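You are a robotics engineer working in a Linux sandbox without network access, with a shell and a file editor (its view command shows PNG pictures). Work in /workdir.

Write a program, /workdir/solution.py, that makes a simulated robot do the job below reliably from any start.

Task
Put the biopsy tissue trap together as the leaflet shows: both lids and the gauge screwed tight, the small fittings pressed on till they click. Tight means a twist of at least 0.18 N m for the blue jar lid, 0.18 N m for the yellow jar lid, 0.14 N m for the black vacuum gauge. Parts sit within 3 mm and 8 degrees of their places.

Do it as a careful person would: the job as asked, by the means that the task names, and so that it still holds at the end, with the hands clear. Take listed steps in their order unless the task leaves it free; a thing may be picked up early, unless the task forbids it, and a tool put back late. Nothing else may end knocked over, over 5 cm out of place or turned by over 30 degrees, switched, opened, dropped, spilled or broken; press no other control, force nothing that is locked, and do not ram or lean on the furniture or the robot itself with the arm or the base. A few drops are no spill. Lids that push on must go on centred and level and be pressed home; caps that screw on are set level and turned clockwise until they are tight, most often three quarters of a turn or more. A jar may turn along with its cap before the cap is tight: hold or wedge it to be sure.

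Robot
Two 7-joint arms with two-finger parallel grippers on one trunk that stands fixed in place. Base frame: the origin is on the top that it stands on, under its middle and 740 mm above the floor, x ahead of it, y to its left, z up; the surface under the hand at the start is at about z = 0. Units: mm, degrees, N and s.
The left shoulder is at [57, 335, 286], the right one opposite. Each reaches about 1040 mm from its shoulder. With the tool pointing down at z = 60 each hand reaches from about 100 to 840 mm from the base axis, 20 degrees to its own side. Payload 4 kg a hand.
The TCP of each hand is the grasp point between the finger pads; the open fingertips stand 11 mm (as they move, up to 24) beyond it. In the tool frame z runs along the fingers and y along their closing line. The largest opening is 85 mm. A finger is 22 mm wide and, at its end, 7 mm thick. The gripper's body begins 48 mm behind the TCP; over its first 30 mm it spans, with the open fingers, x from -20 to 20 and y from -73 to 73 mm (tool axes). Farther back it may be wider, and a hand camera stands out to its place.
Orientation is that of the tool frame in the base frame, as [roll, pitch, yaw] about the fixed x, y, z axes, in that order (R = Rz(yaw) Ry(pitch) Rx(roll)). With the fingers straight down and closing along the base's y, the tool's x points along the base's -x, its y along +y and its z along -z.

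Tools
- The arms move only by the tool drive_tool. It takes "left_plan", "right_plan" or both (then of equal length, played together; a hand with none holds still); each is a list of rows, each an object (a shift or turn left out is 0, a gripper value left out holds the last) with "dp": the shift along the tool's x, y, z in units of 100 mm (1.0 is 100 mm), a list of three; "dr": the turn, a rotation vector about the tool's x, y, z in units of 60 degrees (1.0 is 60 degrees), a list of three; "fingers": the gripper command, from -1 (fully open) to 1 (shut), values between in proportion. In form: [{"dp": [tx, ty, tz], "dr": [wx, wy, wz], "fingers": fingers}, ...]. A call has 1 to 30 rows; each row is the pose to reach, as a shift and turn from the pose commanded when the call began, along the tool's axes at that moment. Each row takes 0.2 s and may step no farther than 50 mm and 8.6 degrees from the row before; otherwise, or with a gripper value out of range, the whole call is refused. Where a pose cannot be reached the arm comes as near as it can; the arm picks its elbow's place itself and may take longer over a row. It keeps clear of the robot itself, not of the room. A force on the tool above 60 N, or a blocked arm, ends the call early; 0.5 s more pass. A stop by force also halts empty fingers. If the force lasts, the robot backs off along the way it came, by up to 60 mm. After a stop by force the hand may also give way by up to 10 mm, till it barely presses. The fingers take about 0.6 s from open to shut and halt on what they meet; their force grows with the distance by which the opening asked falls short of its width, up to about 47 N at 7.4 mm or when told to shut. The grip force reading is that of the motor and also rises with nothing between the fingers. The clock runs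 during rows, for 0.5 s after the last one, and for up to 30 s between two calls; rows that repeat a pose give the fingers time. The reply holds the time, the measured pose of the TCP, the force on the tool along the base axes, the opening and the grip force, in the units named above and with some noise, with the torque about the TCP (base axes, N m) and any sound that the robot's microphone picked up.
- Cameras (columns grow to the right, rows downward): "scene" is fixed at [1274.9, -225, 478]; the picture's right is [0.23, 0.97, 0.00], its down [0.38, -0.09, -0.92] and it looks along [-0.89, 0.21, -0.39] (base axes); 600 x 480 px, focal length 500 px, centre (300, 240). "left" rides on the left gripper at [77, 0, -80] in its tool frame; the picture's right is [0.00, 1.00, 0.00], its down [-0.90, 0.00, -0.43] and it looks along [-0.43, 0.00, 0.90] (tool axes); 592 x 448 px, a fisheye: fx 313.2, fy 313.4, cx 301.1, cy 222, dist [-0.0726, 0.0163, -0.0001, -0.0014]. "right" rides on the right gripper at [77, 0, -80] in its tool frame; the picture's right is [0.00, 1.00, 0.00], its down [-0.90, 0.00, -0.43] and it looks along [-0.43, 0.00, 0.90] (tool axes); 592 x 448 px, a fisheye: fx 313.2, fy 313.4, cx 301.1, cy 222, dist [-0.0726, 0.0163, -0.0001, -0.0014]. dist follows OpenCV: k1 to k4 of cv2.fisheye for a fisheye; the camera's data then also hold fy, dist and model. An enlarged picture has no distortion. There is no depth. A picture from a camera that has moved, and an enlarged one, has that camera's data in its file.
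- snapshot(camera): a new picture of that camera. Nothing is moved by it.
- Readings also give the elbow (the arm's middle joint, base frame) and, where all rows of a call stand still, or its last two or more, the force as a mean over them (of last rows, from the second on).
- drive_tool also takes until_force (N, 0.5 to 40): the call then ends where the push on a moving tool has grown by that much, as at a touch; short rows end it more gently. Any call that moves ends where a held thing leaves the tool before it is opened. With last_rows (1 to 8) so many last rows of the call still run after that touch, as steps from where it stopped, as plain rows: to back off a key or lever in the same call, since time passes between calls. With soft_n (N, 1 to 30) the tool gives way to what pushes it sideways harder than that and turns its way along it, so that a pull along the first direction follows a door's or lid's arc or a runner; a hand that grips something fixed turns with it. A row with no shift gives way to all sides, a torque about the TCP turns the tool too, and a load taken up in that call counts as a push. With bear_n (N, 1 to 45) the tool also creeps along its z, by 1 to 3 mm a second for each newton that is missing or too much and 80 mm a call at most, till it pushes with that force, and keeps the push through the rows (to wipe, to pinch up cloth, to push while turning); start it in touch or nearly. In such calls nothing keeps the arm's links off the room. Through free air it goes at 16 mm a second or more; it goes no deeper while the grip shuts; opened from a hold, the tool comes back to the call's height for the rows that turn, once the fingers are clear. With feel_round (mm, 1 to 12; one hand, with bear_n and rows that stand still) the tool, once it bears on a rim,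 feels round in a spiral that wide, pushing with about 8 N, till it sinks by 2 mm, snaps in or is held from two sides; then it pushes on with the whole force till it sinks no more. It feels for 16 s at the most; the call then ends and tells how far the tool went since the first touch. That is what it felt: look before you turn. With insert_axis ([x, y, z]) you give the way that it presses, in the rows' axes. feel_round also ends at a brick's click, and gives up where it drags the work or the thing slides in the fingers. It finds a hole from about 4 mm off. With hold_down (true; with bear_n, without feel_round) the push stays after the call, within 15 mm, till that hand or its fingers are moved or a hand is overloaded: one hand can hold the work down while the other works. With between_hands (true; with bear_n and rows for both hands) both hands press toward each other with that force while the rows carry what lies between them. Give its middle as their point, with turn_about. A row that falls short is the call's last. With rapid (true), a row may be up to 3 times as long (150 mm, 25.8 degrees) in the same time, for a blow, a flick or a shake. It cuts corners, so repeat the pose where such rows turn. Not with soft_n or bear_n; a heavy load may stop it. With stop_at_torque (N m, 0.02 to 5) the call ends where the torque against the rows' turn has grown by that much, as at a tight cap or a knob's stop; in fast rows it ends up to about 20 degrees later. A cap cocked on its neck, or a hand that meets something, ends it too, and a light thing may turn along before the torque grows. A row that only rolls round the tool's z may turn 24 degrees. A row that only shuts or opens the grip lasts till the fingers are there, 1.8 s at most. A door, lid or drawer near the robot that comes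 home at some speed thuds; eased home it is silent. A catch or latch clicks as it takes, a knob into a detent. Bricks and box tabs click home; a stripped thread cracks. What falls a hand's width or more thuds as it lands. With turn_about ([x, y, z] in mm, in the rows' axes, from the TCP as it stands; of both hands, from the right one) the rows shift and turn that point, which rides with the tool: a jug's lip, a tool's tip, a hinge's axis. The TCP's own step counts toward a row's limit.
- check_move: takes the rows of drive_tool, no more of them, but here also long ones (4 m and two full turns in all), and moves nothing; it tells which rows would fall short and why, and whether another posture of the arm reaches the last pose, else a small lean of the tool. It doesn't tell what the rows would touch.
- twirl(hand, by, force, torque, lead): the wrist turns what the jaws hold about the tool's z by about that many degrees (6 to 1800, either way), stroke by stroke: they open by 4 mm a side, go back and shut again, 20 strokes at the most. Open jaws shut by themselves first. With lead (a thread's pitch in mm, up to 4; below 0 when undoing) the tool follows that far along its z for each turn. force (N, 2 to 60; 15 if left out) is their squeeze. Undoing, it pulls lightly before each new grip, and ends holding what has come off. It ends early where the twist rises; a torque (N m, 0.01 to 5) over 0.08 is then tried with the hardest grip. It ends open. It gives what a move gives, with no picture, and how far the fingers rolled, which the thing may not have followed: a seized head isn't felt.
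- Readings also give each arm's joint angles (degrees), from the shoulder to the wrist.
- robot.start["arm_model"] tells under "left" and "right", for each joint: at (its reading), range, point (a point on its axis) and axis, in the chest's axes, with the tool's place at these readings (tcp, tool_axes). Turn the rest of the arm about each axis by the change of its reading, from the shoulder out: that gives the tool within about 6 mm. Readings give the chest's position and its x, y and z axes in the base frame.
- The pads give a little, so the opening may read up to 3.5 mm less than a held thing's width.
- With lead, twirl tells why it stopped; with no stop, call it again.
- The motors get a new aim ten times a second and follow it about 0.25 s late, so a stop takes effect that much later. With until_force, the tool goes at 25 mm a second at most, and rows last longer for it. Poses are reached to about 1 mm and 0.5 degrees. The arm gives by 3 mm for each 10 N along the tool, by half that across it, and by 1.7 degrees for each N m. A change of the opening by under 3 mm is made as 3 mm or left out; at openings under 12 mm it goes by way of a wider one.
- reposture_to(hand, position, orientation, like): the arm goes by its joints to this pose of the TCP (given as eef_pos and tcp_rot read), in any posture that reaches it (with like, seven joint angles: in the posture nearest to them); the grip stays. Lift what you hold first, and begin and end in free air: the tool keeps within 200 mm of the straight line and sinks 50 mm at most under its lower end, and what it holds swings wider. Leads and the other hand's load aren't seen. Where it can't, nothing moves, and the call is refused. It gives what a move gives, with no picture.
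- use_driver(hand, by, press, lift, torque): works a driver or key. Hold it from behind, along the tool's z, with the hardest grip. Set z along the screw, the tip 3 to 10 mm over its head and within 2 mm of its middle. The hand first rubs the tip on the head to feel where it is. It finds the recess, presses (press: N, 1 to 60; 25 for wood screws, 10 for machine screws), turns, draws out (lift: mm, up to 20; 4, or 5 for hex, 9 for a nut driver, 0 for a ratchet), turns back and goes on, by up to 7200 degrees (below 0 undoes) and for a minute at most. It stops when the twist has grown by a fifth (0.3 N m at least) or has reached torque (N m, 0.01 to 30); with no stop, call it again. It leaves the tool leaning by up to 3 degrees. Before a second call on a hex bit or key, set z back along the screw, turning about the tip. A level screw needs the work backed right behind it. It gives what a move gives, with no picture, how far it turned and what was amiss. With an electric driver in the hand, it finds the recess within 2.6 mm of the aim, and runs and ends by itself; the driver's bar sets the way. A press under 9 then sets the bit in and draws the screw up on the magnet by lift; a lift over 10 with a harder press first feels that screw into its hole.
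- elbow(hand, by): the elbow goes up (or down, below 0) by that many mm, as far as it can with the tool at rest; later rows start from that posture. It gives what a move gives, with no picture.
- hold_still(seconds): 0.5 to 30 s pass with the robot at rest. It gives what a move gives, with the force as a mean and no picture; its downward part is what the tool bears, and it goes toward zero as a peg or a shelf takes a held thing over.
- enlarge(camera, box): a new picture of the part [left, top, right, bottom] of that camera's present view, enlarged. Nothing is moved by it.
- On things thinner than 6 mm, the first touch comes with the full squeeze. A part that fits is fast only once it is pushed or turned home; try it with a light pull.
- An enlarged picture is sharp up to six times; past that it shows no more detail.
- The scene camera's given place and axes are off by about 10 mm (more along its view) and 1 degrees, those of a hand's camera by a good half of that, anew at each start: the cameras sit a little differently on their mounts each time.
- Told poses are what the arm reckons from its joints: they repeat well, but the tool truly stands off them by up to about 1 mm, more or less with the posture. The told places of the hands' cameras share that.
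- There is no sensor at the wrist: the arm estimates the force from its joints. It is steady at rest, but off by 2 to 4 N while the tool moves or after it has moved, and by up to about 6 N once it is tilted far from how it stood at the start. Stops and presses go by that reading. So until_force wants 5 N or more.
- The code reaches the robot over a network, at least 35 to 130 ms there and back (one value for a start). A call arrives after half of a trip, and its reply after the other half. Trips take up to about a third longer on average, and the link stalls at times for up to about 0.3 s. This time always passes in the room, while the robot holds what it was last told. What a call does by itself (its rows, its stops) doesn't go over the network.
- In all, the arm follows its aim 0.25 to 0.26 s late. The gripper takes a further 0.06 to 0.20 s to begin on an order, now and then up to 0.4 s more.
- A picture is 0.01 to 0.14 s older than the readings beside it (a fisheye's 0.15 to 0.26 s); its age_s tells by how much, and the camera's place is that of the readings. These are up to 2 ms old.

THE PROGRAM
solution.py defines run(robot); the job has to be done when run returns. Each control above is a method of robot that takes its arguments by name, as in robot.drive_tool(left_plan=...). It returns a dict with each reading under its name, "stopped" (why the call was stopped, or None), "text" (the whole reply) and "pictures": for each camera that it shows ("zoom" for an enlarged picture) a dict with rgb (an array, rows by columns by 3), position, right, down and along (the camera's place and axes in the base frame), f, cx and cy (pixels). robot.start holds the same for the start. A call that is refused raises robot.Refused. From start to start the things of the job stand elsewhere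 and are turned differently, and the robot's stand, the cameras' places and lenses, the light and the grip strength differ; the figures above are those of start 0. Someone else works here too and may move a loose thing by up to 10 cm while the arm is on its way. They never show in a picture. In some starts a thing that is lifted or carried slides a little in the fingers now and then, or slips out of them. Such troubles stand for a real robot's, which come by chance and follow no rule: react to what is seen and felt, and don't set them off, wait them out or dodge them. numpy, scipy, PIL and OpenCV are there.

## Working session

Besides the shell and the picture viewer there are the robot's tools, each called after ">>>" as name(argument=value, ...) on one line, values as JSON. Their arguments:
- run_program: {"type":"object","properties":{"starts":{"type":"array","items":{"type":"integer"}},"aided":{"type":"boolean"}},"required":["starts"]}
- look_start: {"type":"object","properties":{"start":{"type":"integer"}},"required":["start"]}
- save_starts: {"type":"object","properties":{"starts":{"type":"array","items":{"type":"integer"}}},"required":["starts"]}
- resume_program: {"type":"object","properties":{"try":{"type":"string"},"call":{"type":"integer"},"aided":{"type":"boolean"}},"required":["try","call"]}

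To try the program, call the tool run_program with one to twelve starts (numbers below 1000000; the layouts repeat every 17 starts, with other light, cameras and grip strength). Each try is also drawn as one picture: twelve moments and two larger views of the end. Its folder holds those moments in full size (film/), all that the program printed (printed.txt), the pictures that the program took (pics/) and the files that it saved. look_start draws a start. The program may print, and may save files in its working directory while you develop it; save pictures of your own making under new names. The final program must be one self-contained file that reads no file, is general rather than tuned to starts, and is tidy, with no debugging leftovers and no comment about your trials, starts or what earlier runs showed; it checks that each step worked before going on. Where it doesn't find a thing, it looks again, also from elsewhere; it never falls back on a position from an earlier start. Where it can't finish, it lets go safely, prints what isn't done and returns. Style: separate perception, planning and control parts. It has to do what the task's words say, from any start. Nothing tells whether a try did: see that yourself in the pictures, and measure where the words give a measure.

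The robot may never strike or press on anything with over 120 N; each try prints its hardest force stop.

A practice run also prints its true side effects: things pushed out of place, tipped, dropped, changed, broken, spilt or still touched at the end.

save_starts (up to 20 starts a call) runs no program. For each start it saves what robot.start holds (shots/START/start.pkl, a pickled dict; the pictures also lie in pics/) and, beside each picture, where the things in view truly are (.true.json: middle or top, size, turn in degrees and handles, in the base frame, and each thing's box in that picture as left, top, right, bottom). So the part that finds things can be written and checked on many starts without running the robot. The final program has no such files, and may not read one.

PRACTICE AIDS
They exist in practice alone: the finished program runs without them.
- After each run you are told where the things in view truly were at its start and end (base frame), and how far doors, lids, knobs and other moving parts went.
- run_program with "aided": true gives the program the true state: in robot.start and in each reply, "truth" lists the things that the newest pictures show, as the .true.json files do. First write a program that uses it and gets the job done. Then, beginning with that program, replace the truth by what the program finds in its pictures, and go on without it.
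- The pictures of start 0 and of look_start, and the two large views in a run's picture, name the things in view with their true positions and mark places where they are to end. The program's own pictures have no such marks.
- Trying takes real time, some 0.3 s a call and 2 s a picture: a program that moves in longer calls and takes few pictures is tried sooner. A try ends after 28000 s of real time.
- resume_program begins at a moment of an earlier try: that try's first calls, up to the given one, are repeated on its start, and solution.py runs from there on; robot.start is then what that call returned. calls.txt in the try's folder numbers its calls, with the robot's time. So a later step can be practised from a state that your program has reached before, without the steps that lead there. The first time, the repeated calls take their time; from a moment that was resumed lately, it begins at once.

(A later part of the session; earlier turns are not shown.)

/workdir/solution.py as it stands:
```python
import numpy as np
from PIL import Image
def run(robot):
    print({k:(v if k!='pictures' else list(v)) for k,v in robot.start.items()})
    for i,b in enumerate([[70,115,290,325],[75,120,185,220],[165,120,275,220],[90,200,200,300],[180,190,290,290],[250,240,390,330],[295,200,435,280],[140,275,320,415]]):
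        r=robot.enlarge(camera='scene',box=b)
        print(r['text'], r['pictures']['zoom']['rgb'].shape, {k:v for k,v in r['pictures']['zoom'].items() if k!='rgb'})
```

View /tmp/m0.png

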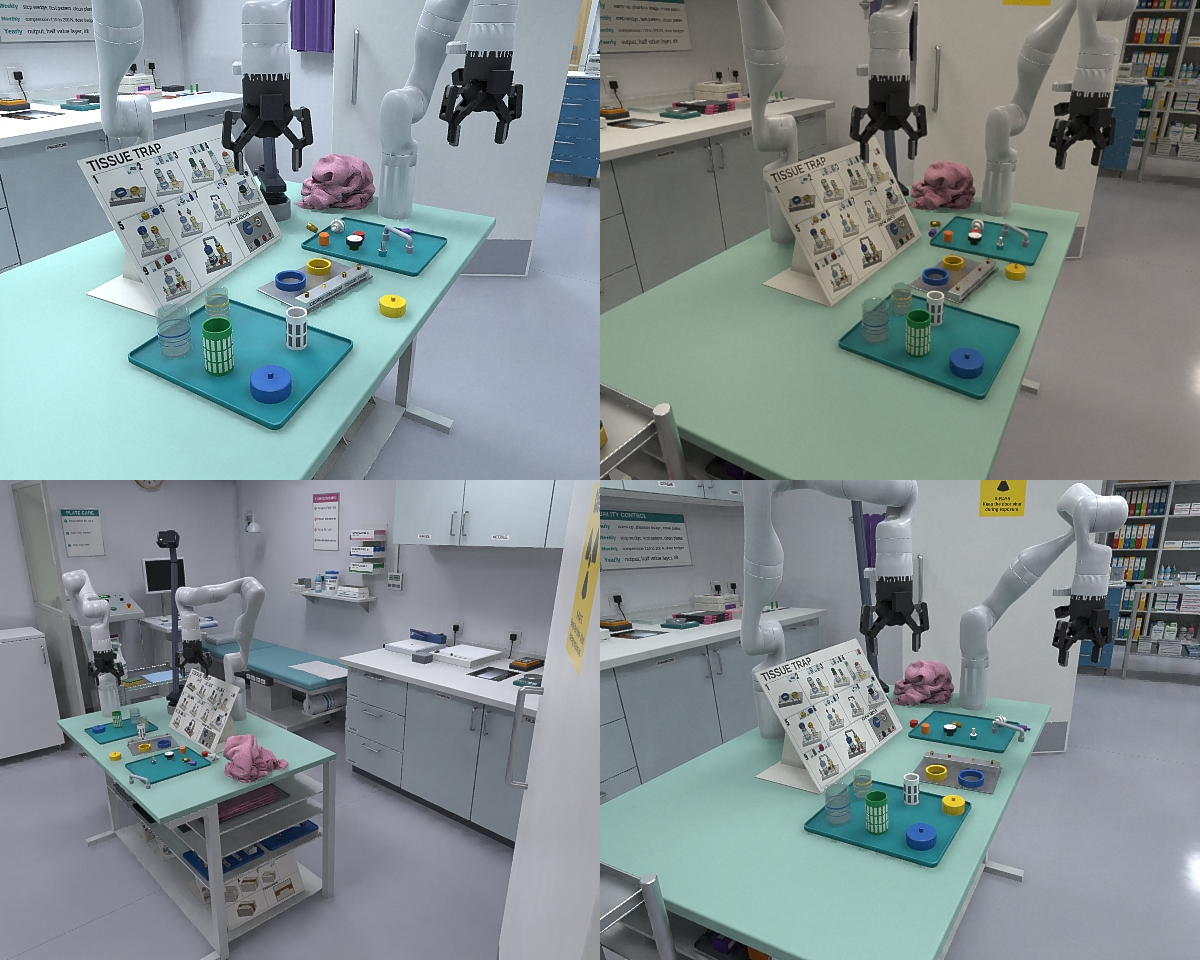

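View /tmp/m1.png

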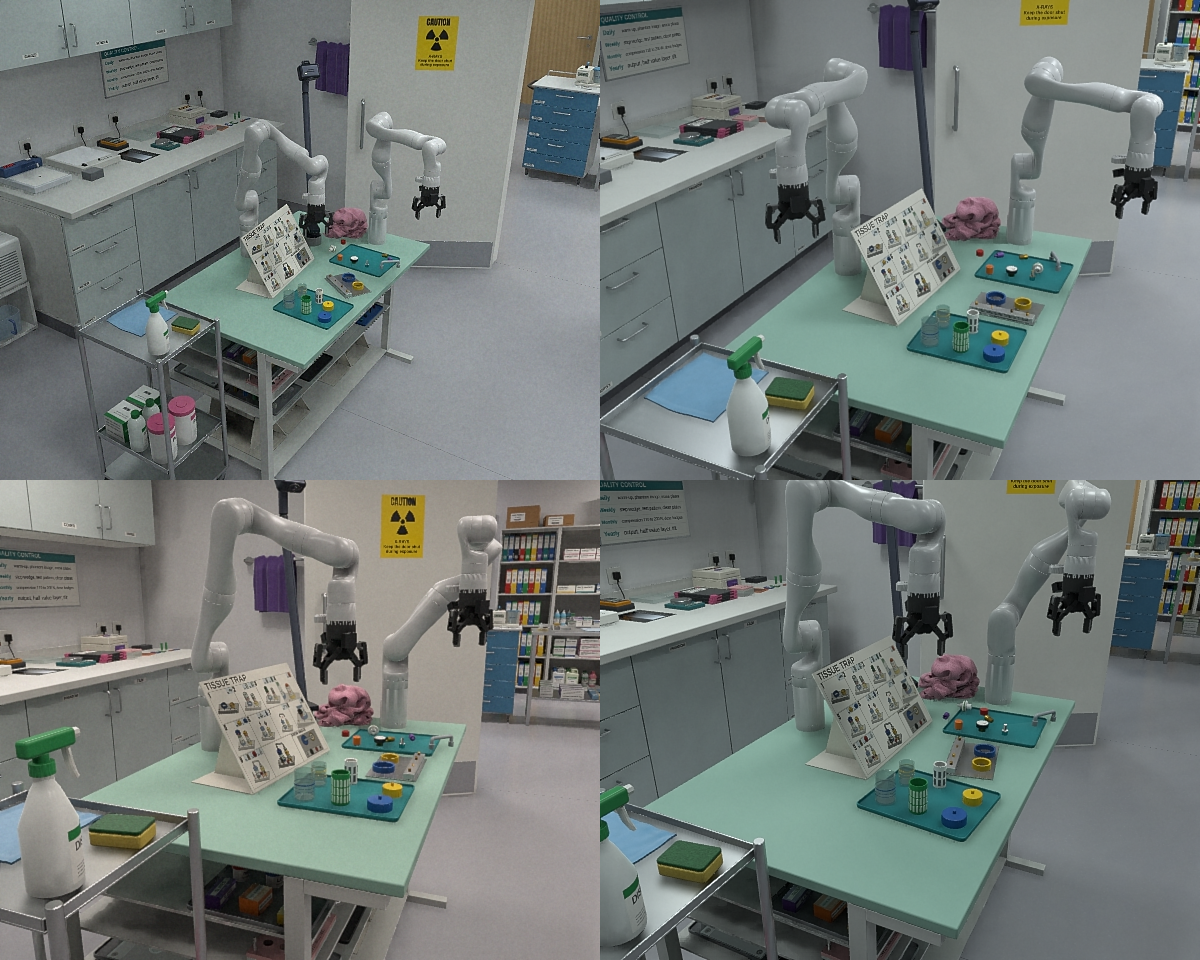

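View /tmp/m2.png

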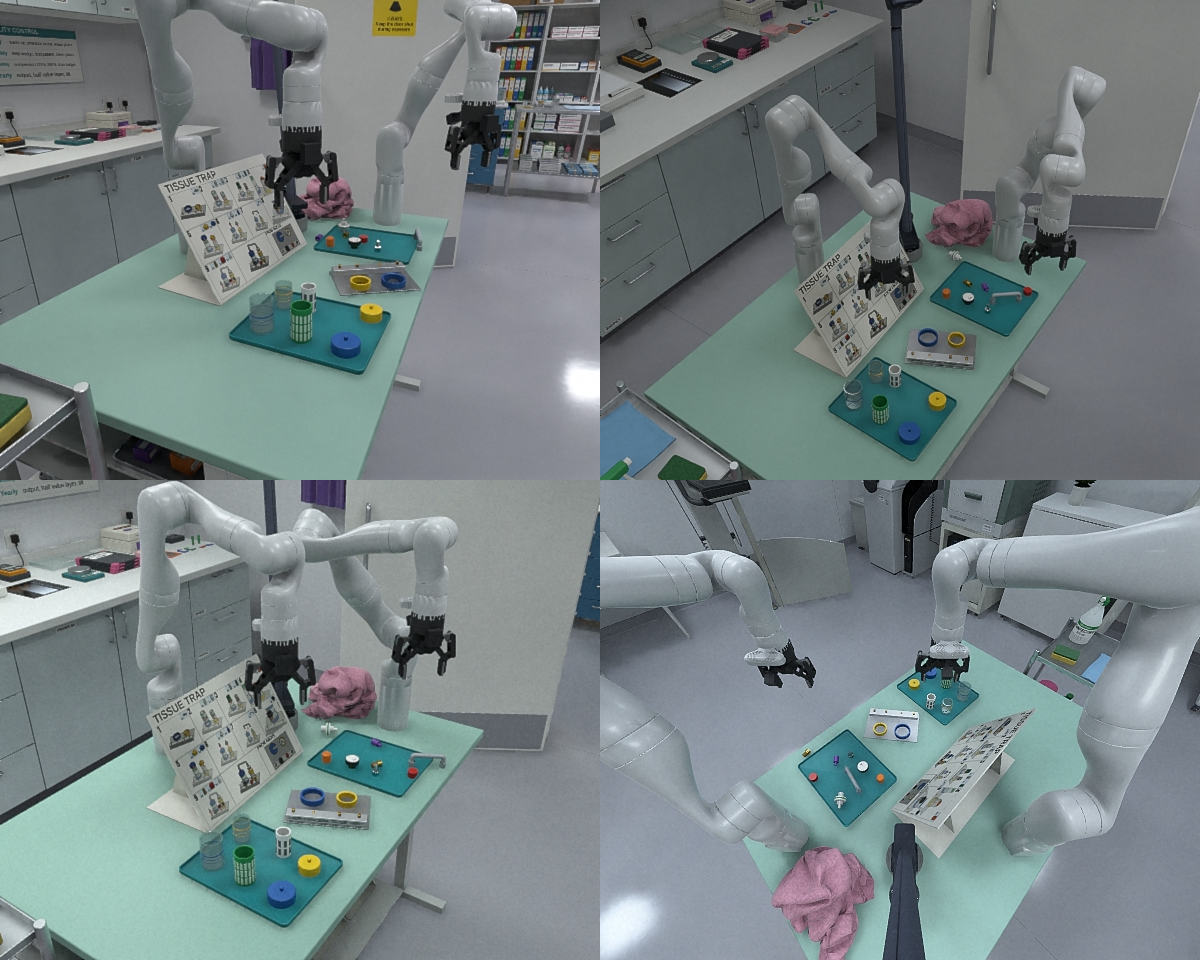

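View /tmp/m3.png

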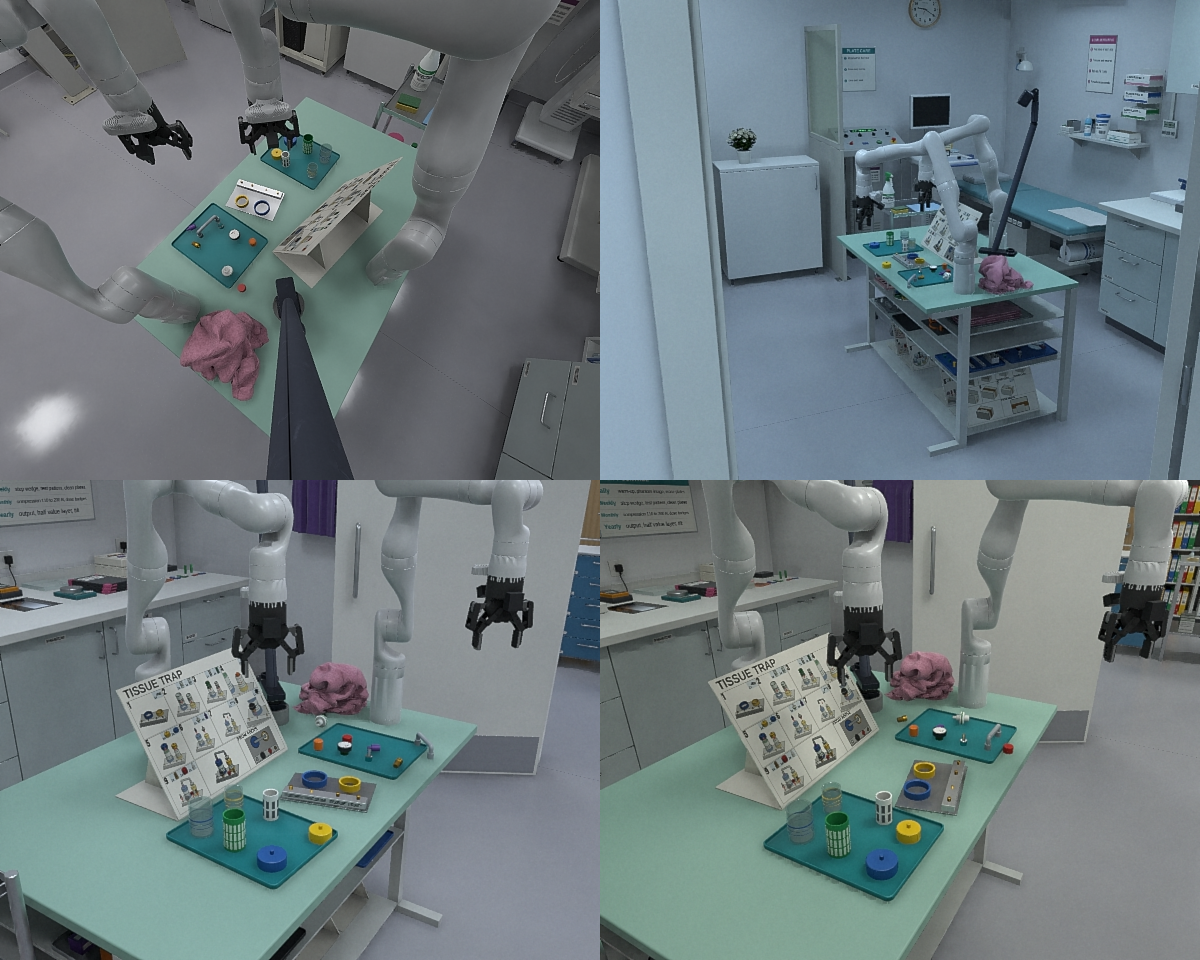

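```bash
mkdir -p /workdir/dev; cd /workdir/dev; cat > base0.py <<'EOF'
import numpy as np, time, pickle, json
from scipy.spatial.transform import Rotation as Rot
from PIL import Image
np.set_printoptions(precision=2, suppress=True, linewidth=200)
def rpy(r): return Rot.from_euler('xyz', r, degrees=True).as_matrix()
def down(yaw): return rpy([180,0,yaw])
def unit(v):
    v=np.array(v,float); return v/np.linalg.norm(v)
class H:
    def __init__(s,robot):
        s.robot=robot; s.r=robot.start
    def pose(s,h): return np.array(s.r[h+'_eef_pos'],float), rpy(s.r[h+'_tcp_rot'])
    def rows(s,h,p,R,f=None,step=40,turn=7.5,hold=0):
        p0,R0=s.pose(h)
        if R is None: R=R0
        d=R0.T@(np.array(p,float)-p0); w=Rot.from_matrix(R0.T@R).as_rotvec(degrees=True)
        n=int(max(1,np.ceil(np.linalg.norm(d)/step),np.ceil(np.linalg.norm(w)/turn)))
        out=[]
        for i in list(range(1,n+1))+[n]*hold:
            row={'dp':list(d*i/n/100),'dr':list(w*i/n/60)}
            if f is not None: row['fingers']=f
            out.append(row)
        return out
    def go(s,h,p,R=None,f=None,step=40,turn=7.5,hold=0,**kw):
        while True:
            rows=s.rows(h,p,R,f,step,turn,hold)
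            s.r=s.robot.drive_tool(**{h+'_plan':rows[:30]},**kw)
            if len(rows)<=30 or s.r['stopped']: break
        s.show(h)
        return s.r
    def show(s,h):
        r=s.r
        print(f"t={r['clock']} {h} p={r[h+'_eef_pos']} rot={r[h+'_tcp_rot']} F={r[h+'_ft_force']} M={r[h+'_moment']} op={r[h+'_opening']} ff={r[h+'_finger_force']} q={r[h+'_joint angles']} stop={r['stopped']}")
        extra=[l for l in r['text'].split('\n') if not l.startswith(('clock','left_','right_','chest'))]
        if extra: print('   TEXT',extra)
def cam_pose(cpos,along,dn):
    along=unit(along); dn=np.array(dn,float); dn=unit(dn-along*(dn@along))
    x=-0.431*along-0.902*dn; z=0.902*along-0.431*dn; x=unit(x); z=unit(z)
    R=np.array([x,np.cross(z,x),z]).T
    return np.array(cpos)-R@np.array([77,0,-80.]),R
EOF
cat > e1.py <<'EOF'
def run(robot):
    h=H(robot)
    n=np.array([0.568,0.654,0.5]); c=np.array([275,-195,133.])
    h.go('left',[450,450,330])
    p,R=cam_pose(c+340*n,-n,[0,0,1])
    print(p,R)
    h.go('right',[452,-30,330])
    h.go('right',p,R,hold=2)
    print(h.r.keys(), list(h.r['pictures']))
    r=robot.snapshot(camera='right')
    print(r.keys(), r['text'])
    for y in range(3):
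        for x in range(4):
            cx=160+x*95; cy=140+y*80
            robot.enlarge(camera='right',box=[cx-65,cy-50,cx+65,cy+50])
EOF
cat base0.py e1.py > ../solution.py
```

```text
(no output)
```

>>> run_program(starts=[0], aided=true)

```text
start 0: the program ran to its end; ended at 9 s after 16 calls; force stops 0; side effects: none; picture: runs/003_start0/film.png
truly, at the start (base frame, mm): trap stand middle [411.0, 15.0, 16.0], turned 124.0 degrees; collecting jar middle [578.0, -256.0, 39.0], turned 135.0 degrees; overflow jar middle [508.0, -185.0, 32.0], turned 135.0 degrees; green tissue basket middle [641.0, -194.0, 42.0], turned 135.0 degrees; white float cage middle [610.0, -71.0, 35.0], turned 42.0 degrees; orange float middle [231.0, 81.0, 18.0], turned 135.0 degrees; grey link pipe middle [275.0, 244.0, 24.0], turned -164.0 degrees; blue jar lid middle [706.0, -129.0, 20.0], turned 135.0 degrees; yellow jar lid middle [540.0, 121.0, 16.0], turned -150.0 degrees; purple check valve middle [220.0, 293.0, 13.0], turned -176.0 degrees; white air filter middle [171.0, 131.0, 22.0], turned 45.0 degrees; silver hose barb middle [318.0, 191.0, 20.0], turned 135.0 degrees; black vacuum gauge middle [269.0, 141.0, 17.0], turned 135.0 degrees; red regulator knob middle [221.0, 170.0, 13.0], turned 42.0 degrees; brass silencer middle [135.0, 78.0, 9.0], turned 25.0 degrees; trap leaflet middle [257.0, -212.0, 133.0], turned 139.0 degrees
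truly, at the end (base frame, mm): trap stand middle [411.0, 15.0, 16.0], turned 124.0 degrees; collecting jar middle [578.0, -256.0, 39.0], turned 135.0 degrees; overflow jar middle [508.0, -185.0, 32.0], turned 135.0 degrees; green tissue basket middle [641.0, -194.0, 42.0], turned 135.0 degrees; white float cage middle [610.0, -71.0, 35.0], turned 42.0 degrees; orange float middle [231.0, 81.0, 18.0], turned 135.0 degrees; grey link pipe middle [275.0, 244.0, 24.0], turned -164.0 degrees; blue jar lid middle [706.0, -129.0, 20.0], turned 135.0 degrees; yellow jar lid middle [540.0, 121.0, 16.0], turned -150.0 degrees; purple check valve middle [220.0, 293.0, 13.0], turned -176.0 degrees; white air filter middle [171.0, 131.0, 22.0], turned 45.0 degrees; silver hose barb middle [318.0, 191.0, 20.0], turned 135.0 degrees; black vacuum gauge middle [269.0, 141.0, 17.0], turned 135.0 degrees; red regulator knob middle [221.0, 170.0, 13.0], turned 42.0 degrees; brass silencer middle [135.0, 78.0, 9.0], turned 25.0 degrees; trap leaflet middle [257.0, -212.0, 133.0], turned 139.0 degrees
t=1.6 left p=[449.9, 450.0, 330.1] rot=[-180.0, 0.1, -180.0] F=[-0.3, -0.7, -1.8] M=[0.2, -0.12, -0.05] op=85.1 ff=0.0 q=[-59.7, 24.6, -64.0, 85.3, 22.0, 83.7, 175.5] stop=None
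   TEXT ["left joints allow a turn about the tool's z of: [30.0, -360.0]"]
[396.81 -54.75 280.62] [[ 0.54  0.76 -0.37]
 [ 0.62 -0.66 -0.43]
 [-0.57  0.   -0.82]]
t=2.8 right p=[451.9, -30.4, 330.0] rot=[-180.0, 0.1, 179.9] F=[0.9, 1.2, -0.8] M=[-0.47, 0.46, 0.22] op=85.1 ff=0.0 q=[20.9, 28.0, -28.8, 68.8, 13.2, 86.2, 132.3] stop=None
   TEXT ["right joints allow a turn about the tool's z of: [360.0, -80.0]"]
t=7.4 right p=[396.8, -54.9, 281.0] rot=[-179.9, 34.6, 49.1] F=[2.4, 1.9, -0.1] M=[-0.42, 0.32, 0.3] op=85.1 ff=0.1 q=[43.7, 45.0, 4.3, 53.7, 2.4, 115.6, 9.7] stop=None
   TEXT ["right joints allow a turn about the tool's z of: [200.0, -180.0]"]
dict_keys(['stopped', 'text', 'clock', 'left_eef_pos', 'left_tcp_rot', 'left_ft_force', 'left_mean force', 'left_moment', 'left_opening', 'left_finger_force', 'left_joint angles', 'left_elbow', 'right_eef_pos', 'right_tcp_rot', 'right_ft_force', 'right_mean force', 'right_moment', 'right_opening', 'right_finger_force', 'right_joint angles', 'right_elbow', "right joints allow a turn about the tool's z of", 'chest position', 'chest axes', 'truth', 'pictures']) []
dict_keys(['stopped', 'text', 'taken', 'truth', 'pictures']) taken
```

```bash
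cd /workdir; ls runs/003_start0/pics | tr '\n' ' '; cat > dev/mont.py <<'EOF'
import sys,numpy as np
from PIL import Image
def mont(files,out,cols=2,scale=1.0):
    ims=[Image.open(f).convert('RGB') if isinstance(f,str) else Image.fromarray(f) for f in files]
    if scale!=1: ims=[i.resize((int(i.width*scale),int(i.height*scale)),Image.LANCZOS) for i in ims]
    w=max(i.width for i in ims); h=max(i.height for i in ims)
    rows=(len(ims)+cols-1)//cols
    m=Image.new('RGB',(w*cols,h*rows))
    for k,i in enumerate(ims): m.paste(i,((k%cols)*w,(k//cols)*h))
    m.save(out)
if __name__=='__main__':
    mont(sys.argv[4:],sys.argv[1],int(sys.argv[2]),float(sys.argv[3]))
EOF
python3 - <<'EOF'
import glob,sys
sys.path.insert(0,'/workdir/dev')
from mont import *
fs=sorted(glob.glob('/workdir/runs/003_start0/pics/*zoom.png'))
ims=[np.array(Image.open(f).convert('RGB'))[::-1,::-1].copy() for f in fs][::-1]
mont(ims[0:6],'/tmp/a.png',3,0.8)
mont(ims,'/tmp/b.png',4,0.6)
EOF
```

```text
000_left.json 000_left.png 000_right.json 000_right.png 000_scene.json 000_scene.png 005_right.json 005_right.png 006_zoom.json 006_zoom.png 007_zoom.json 007_zoom.png 008_zoom.json 008_zoom.png 009_zoom.json 009_zoom.png 010_zoom.json 010_zoom.png 011_zoom.json 011_zoom.png 012_zoom.json 012_zoom.png 013_zoom.json 013_zoom.png 014_zoom.json 014_zoom.png 015_zoom.json 015_zoom.png 016_zoom.json 016_zoom.png 017_zoom.json 017_zoom.png 
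```

View /tmp/b.png

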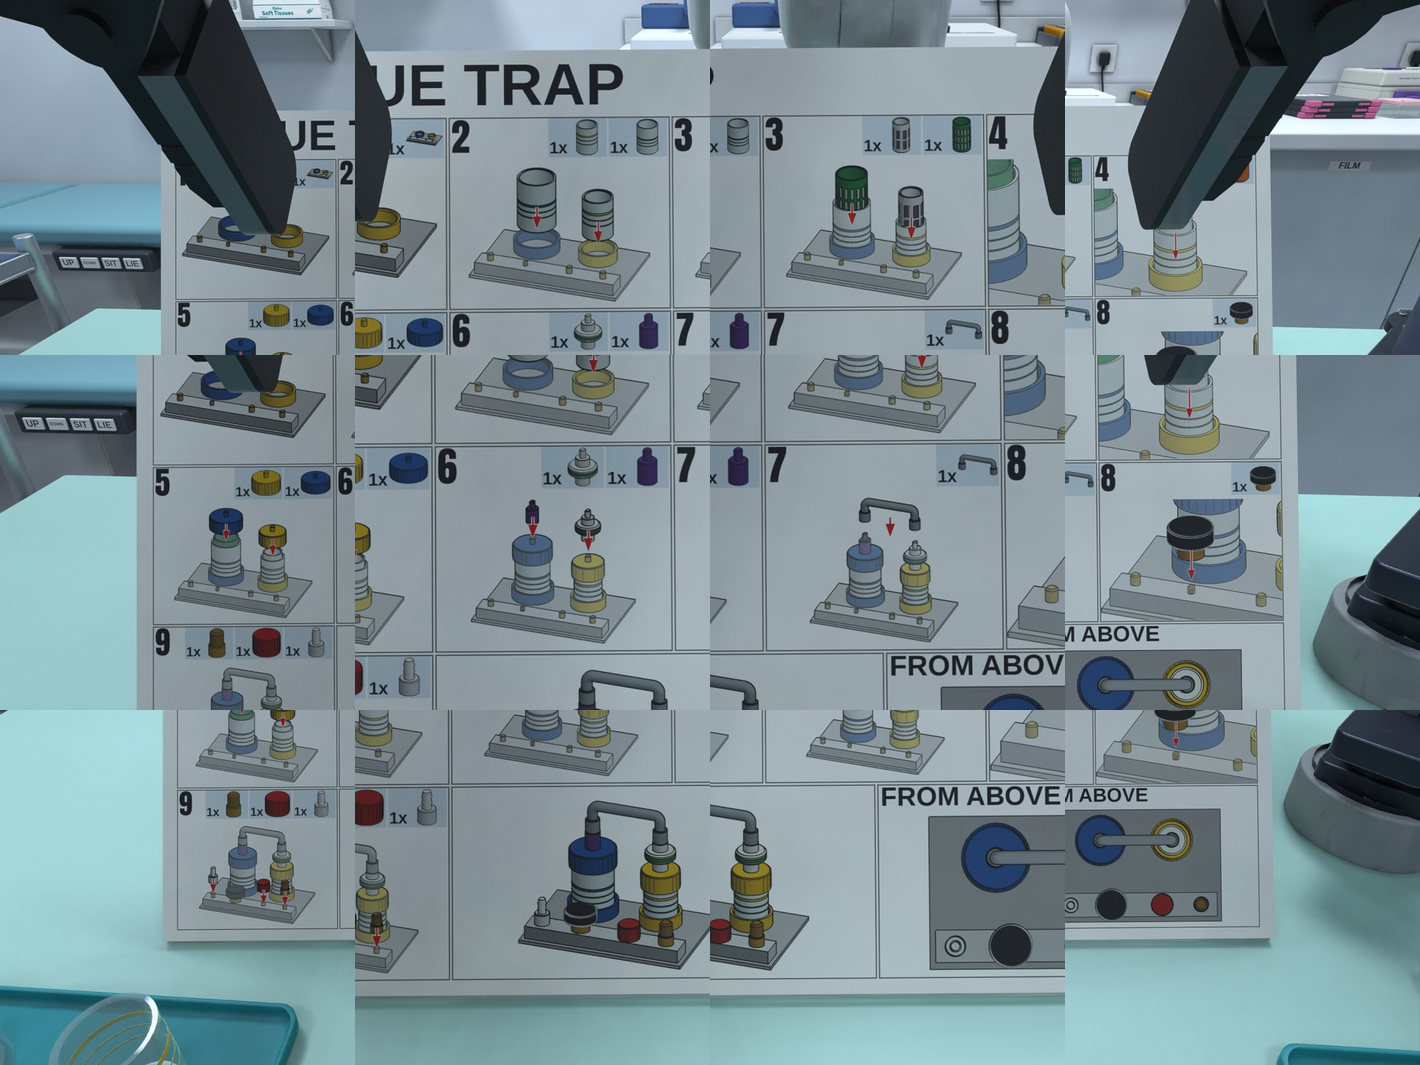

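```bash
cd /workdir; cat runs/003_start0/pics/005_right.json; echo; cat runs/003_start0/pics/006_zoom.json; echo;  cat runs/003_start0/pics/011_zoom.json; echo; cd dev; cat >> base0.py <<'EOF'
K=[-0.0726, 0.0163, -0.0001, -0.0014]
def proj(cam,P):
    A=np.array([cam['right'],cam['down'],cam['along']])
    q=(np.atleast_2d(P)-np.array(cam['position']))@A.T
    if cam.get('model')=='fisheye':
        r=np.hypot(q[:,0],q[:,1])+1e-9; th=np.arctan2(r,q[:,2]); k=cam['dist']
        d=th*(1+k[0]*th**2+k[1]*th**4+k[2]*th**6+k[3]*th**8)
        return np.c_[cam['f']*d*q[:,0]/r+cam['cx'],cam['fy']*d*q[:,1]/r+cam['cy']]
    return np.c_[cam['f']*q[:,0]/q[:,2]+cam['cx'],cam['f']*q[:,1]/q[:,2]+cam['cy']]
def hand_cam(h,hand):
    c=dict(h.robot.start['pictures'][hand]); p,R=h.pose(hand)
    c['position']=p+R@[77,0,-80.]; c['right']=R[:,1]; c['down']=R@[-0.902,0,-0.431]; c['along']=R@[-0.431,0,0.902]
    return c
def zoom(h,hand,P,rad):
    c=hand_cam(h,hand); u=proj(c,P)[0]; s=rad*c['f']/np.linalg.norm(np.array(P)-c['position'])
    return h.robot.enlarge(camera=hand,box=[float(u[0]-s*1.32),float(u[1]-s),float(u[0]+s*1.32),float(u[1]+s)])
def look(h,hand,P,az,el,dist):
    a=np.radians(az); e=np.radians(el)
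    al=np.array([np.cos(a)*np.cos(e),np.sin(a)*np.cos(e),-np.sin(e)])
    p,R=cam_pose(np.array(P)-dist*al,al,[0,0,1])
    return h.go(hand,p,R,hold=1)
EOF
cat > e2.py <<'EOF'
def run(robot):
    h=H(robot)
    T={t['name']:t for t in robot.start['truth']}
    C=lambda n: np.array(T[n]['centre'])
    # stand from above with the right hand
    h.go('right',[430,15,200],down(180),hold=1)
    robot.snapshot(camera='right')
    zoom(h,'right',C('trap stand'),110)
    look(h,'right',C('trap stand'),34,45,300)
    zoom(h,'right',C('trap stand'),90)
    h.go('right',[450,-150,250],down(180))
    look(h,'right',[620,-170,40],10,45,330)
    for n in ['collecting jar','overflow jar','green tissue basket','white float cage','blue jar lid']:
        zoom(h,'right',C(n),50)
    h.go('right',[480,-300,330],down(180))
    h.go('left',[300,250,250],down(180))
    h.go('left',[300,250,250],down(90))
    look(h,'left',[240,150,15],-80,45,260)
    for n in ['orange float','white air filter','silver hose barb','black vacuum gauge','red regulator knob','brass silencer']:
        zoom(h,'left',C(n),30)
    h.go('left',[240,230,140],down(90),hold=1)
    zoom(h,'left',C('purple check valve'),30)
    zoom(h,'left',C('grey link pipe'),55)
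    h.go('left',[150,100,140],down(90),hold=1)
    zoom(h,'left',C('white air filter'),30)
    zoom(h,'left',C('brass silencer'),30)
    h.go('left',[250,200,200],down(90),hold=1)
    look(h,'left',C('grey link pipe'),-74,42,240)
    zoom(h,'left',C('grey link pipe'),50)
EOF
cat base0.py e2.py > ../solution.py
```

```text
{"position": [468.3, 27.5, 303.1], "right": [0.755, -0.6557, -0.0007], "down": [-0.3264, -0.3768, 0.8669], "along": [-0.5686, -0.6543, -0.4986], "f": 313.2, "cx": 301.1, "cy": 222.0, "fy": 313.4, "dist": [-0.0726, 0.0163, -0.0001, -0.0014], "model": "fisheye", "age_s": 0.211}
{"position": [468.3, 27.5, 303.1], "right": [0.7551, -0.6556, -0.0007], "down": [-0.3264, -0.3769, 0.8669], "along": [-0.5685, -0.6543, -0.4986], "f": 920.2, "cx": 822.0, "cy": 607.2, "age_s": 0.208}
{"position": [468.3, 27.5, 303.0], "right": [0.7553, -0.6554, -0.0008], "down": [-0.3262, -0.3771, 0.8669], "along": [-0.5684, -0.6544, -0.4986], "f": 1346.6, "cx": 509.4, "cy": 305.1, "age_s": 0.199}
```

>>> run_program(starts=[0], aided=true)

```text
start 0: the program ran to its end; ended at 28 s after 31 calls; force stops 0; side effects: none; picture: runs/004_start0/film.png
truly, at the start (base frame, mm): trap stand middle [411.0, 15.0, 16.0], turned 124.0 degrees; collecting jar middle [578.0, -256.0, 39.0], turned 135.0 degrees; overflow jar middle [508.0, -185.0, 32.0], turned 135.0 degrees; green tissue basket middle [641.0, -194.0, 42.0], turned 135.0 degrees; white float cage middle [610.0, -71.0, 35.0], turned 42.0 degrees; orange float middle [231.0, 81.0, 18.0], turned 135.0 degrees; grey link pipe middle [275.0, 244.0, 24.0], turned -164.0 degrees; blue jar lid middle [706.0, -129.0, 20.0], turned 135.0 degrees; yellow jar lid middle [540.0, 121.0, 16.0],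 turned -150.0 degrees; purple check valve middle [220.0, 293.0, 13.0], turned -176.0 degrees; white air filter middle [171.0, 131.0, 22.0], turned 45.0 degrees; silver hose barb middle [318.0, 191.0, 20.0], turned 135.0 degrees; black vacuum gauge middle [269.0, 141.0, 17.0], turned 135.0 degrees; red regulator knob middle [221.0, 170.0, 13.0], turned 42.0 degrees; brass silencer middle [135.0, 78.0, 9.0], turned 25.0 degrees; trap leaflet middle [257.0, -212.0, 133.0], turned 139.0 degrees
truly, at the end (base frame, mm): trap stand middle [411.0, 15.0, 16.0], turned 124.0 degrees; collecting jar middle [578.0, -256.0, 39.0], turned 135.0 degrees; overflow jar middle [508.0, -185.0, 32.0], turned 135.0 degrees; green tissue basket middle [641.0, -194.0, 42.0], turned 135.0 degrees; white float cage middle [610.0, -71.0, 35.0], turned 42.0 degrees; orange float middle [231.0, 81.0, 18.0], turned 135.0 degrees; grey link pipe middle [275.0, 244.0, 24.0], turned -164.0 degrees; blue jar lid middle [706.0, -129.0, 20.0], turned 135.0 degrees; yellow jar lid middle [540.0, 121.0, 16.0], turned -150.0 degrees; purple check valve middle [220.0, 293.0, 13.0], turned -176.0 degrees; white air filter middle [171.0, 131.0, 22.0], turned 45.0 degrees; silver hose barb middle [318.0, 191.0, 20.0], turned 135.0 degrees; black vacuum gauge middle [269.0, 141.0, 17.0], turned 135.0 degrees; red regulator knob middle [221.0, 170.0, 13.0], turned 42.0 degrees; brass silencer middle [135.0, 78.0, 9.0], turned 25.0 degrees; trap fittings tray middle [255.0, 198.0, 6.0], turned 135.0 degrees
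 about the tool's z of: [360.0, -70.0]"]
t=9.2 right p=[479.4, -300.8, 328.8] rot=[179.7, 0.4, 179.7] F=[0.6, 1.5, -0.5] M=[-0.38, 0.12, 0.26] op=85.1 ff=0.1 q=[-15.0, 16.8, -25.5, 84.3, 7.0, 80.0, 169.1] stop=None
   TEXT ["right joints allow a turn about the tool's z of: [360.0, -10.0]"]
t=10.8 left p=[299.6, 249.8, 249.7] rot=[179.8, 0.3, 180.0] F=[-0.3, -1.0, -0.3] M=[0.25, 0.18, -0.05] op=85.1 ff=0.1 q=[-41.3, -4.3, -55.0, 120.2, -3.7, 62.2, 168.1] stop=None
   TEXT ["left joints allow a turn about the tool's z of: [10.0, -360.0]"]
t=18.4 left p=[300.8, 250.3, 250.0] rot=[-179.6, 0.5, 89.8] F=[-2.5, 0.3, 0.0] M=[-0.05, -0.36, 0.02] op=85.1 ff=0.1 q=[138.3, -58.8, 54.0, 122.2, 44.1, 98.1, 175.7] stop=None
   TEXT ["left joints allow a turn about the tool's z of: [20.0, -360.0]"]
t=19.8 left p=[241.5, 236.7, 171.0] rot=[179.6, 15.0, 97.5] F=[0.5, -1.7, -1.9] M=[0.14, 0.28, -0.12] op=85.1 ff=0.1 q=[134.8, -70.8, 44.6, 144.8, 49.4, 83.7, 151.7] stop=None
   TEXT ['left hand out of reach, approached as far as the arm can: row 4 (row 4: joint 4 at its end (1 is at the shoulder); short by 28.0 mm and 5.0 degrees)', "left joints allow a turn about the tool's z of: [0.0, -360.0]"]
t=22.0 left p=[240.1, 230.4, 140.2] rot=[179.9, 0.1, 90.2] F=[-1.4, -1.4, -1.4] M=[0.13, -0.1, 0.05] op=85.1 ff=0.0 q=[151.6, -64.9, 61.6, 142.9, 53.2, 85.5, 150.3] stop=None
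   TEXT ["left joints allow a turn about the tool's z of: [30.0, -360.0]"]
t=24.8 left p=[162.2, 116.8, 140.6] rot=[-179.6, 0.1, 90.2] F=[-1.5, -1.0, -1.1] M=[0.08, -0.03, 0.0] op=85.1 ff=0.0 q=[175.2, -28.7, 92.6, 138.4, 39.9, 47.6, 158.2] stop=None
   TEXT ['left hand out of reach, approached as far as the arm can: row 4 (row 4: joint 1 at its end (1 is at the shoulder); short by 21.0 mm and 0.0 degrees)', "left joints allow a turn about the tool's z of: [20.0, -340.0]"]
t=26.7 left p=[250.7, 200.6, 200.0] rot=[180.0, 0.1, 90.2] F=[-1.0, -0.1, -0.3] M=[-0.15, -0.14, -0.07] op=85.1 ff=0.0 q=[146.5, -50.8, 62.7, 132.2, 44.3, 80.6, 165.1] stop=None
   TEXT ["left joints allow a turn about the tool's z of: [40.0, -360.0]"]
t=27.9 left p=[253.3, 274.3, 162.5] rot=[179.0, 14.3, 99.7] F=[-0.2, -0.8, -1.7] M=[0.02, -0.31, -0.01] op=85.1 ff=0.1 q=[125.7, -73.2, 45.6, 145.0, 49.8, 85.5, 159.2] stop=None
   TEXT ["left hand out of reach, approached as far as the arm can: row 3 (row 3: the arm would meet the robot's body; short by 16.0 mm and 3.0 degrees)", "left joints allow a turn about the tool's z of: [0.0, -360.0]"]
```

```bash
cd /workdir; ls runs/004_start0/pics/*zoom.png | tr '\n' ' '; F=($(ls runs/004_start0/pics/*zoom.png)); python3 dev/mont.py /tmp/a.png 3 0.85 ${F[@]:0:7};  python3 dev/mont.py /tmp/b.png 4 0.65 ${F[@]:7}; head -c 1500 runs/004_start0/printed.txt
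```

```text
runs/004_start0/pics/003_zoom.png runs/004_start0/pics/005_zoom.png runs/004_start0/pics/009_zoom.png runs/004_start0/pics/010_zoom.png runs/004_start0/pics/011_zoom.png runs/004_start0/pics/012_zoom.png runs/004_start0/pics/013_zoom.png runs/004_start0/pics/020_zoom.png runs/004_start0/pics/021_zoom.png runs/004_start0/pics/022_zoom.png runs/004_start0/pics/023_zoom.png runs/004_start0/pics/024_zoom.png runs/004_start0/pics/025_zoom.png runs/004_start0/pics/027_zoom.png runs/004_start0/pics/028_zoom.png runs/004_start0/pics/031_zoom.png runs/004_start0/pics/032_zoom.png runs/004_start0/pics/035_zoom.png t=1.4 right p=[429.9, 15.6, 199.9] rot=[-180.0, 0.1, 179.9] F=[0.5, 0.9, 1.2] M=[-0.29, 0.14, 0.35] op=85.1 ff=0.1 q=[26.7, 34.8, -27.2, 82.7, 16.6, 66.5, 123.5] stop=None
   TEXT ["right joints allow a turn about the tool's z of: [360.0, -80.0]"]
t=3.7 right p=[317.4, -49.6, 178.7] rot=[-180.0, 19.5, -145.9] F=[1.8, 2.6, -0.5] M=[-0.35, 0.31, 0.24] op=85.1 ff=0.1 q=[22.1, 12.1, -34.6, 127.0, 30.4, 27.8, 133.9] stop=None
   TEXT ["right joints allow a turn about the tool's z of: [360.0, -80.0]"]
t=5.7 right p=[449.9, -149.9, 249.5] rot=[179.8, -0.3, 180.0] F=[-0.1, 2.5, -0.9] M=[-0.49, 0.13, 0.09] op=85.1 ff=0.0 q=[4.9, 22.2, -27.6, 92.7, 10.5, 68.0, 145.3] stop=None
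   TEXT ["right joints allow a turn about the tool's z of: [360.0, -80.0]"]
t=7.1 right p=[488.3, -192.6, 224.3] rot=[-179.5, 19.4, -169.7] F=[0.3, 2.9, -0.1] M=[-0.5, 0.29, 0.05] op=85.1 ff=0.1 q=[-2.0, 14.6, -27.1, 111.8, 18.7, 37.6, 153.9] stop=None
   TEXT ["right joints allow a turn about the tool's z of: [360.0, -70.0]"]
t=9.2 right p=[479.4, -300.8, 328.8] rot=[179.7, 0.4, 179.7] F=[0.6, 1.5, -0.5] M=[-0.38, 0.12, 0.26] op=85.1 ff=0.1 q=[-15.0, 16.8, -25.5, 84.3, 7.0, 80.0, 169.1] stop=None
   TEXT ["right joints allow a turn about the tool's z of: [360.0, -10.0]"]
t=10.8 left p=[299.6, 249.8, 249.7] rot=[179.8, 0.3, 180.0] F=[-0.3, -1.0, -0.3] M=[0.25, 0.18, -0.05] op=85.1 ff=0.1 q=[-41.3, -4.3, -55.0, 120.2, -3.7, 62.2, 168.1] stop=None
   TEXT ["left joints allow a turn about the tool's z of: [10.0, -36
```

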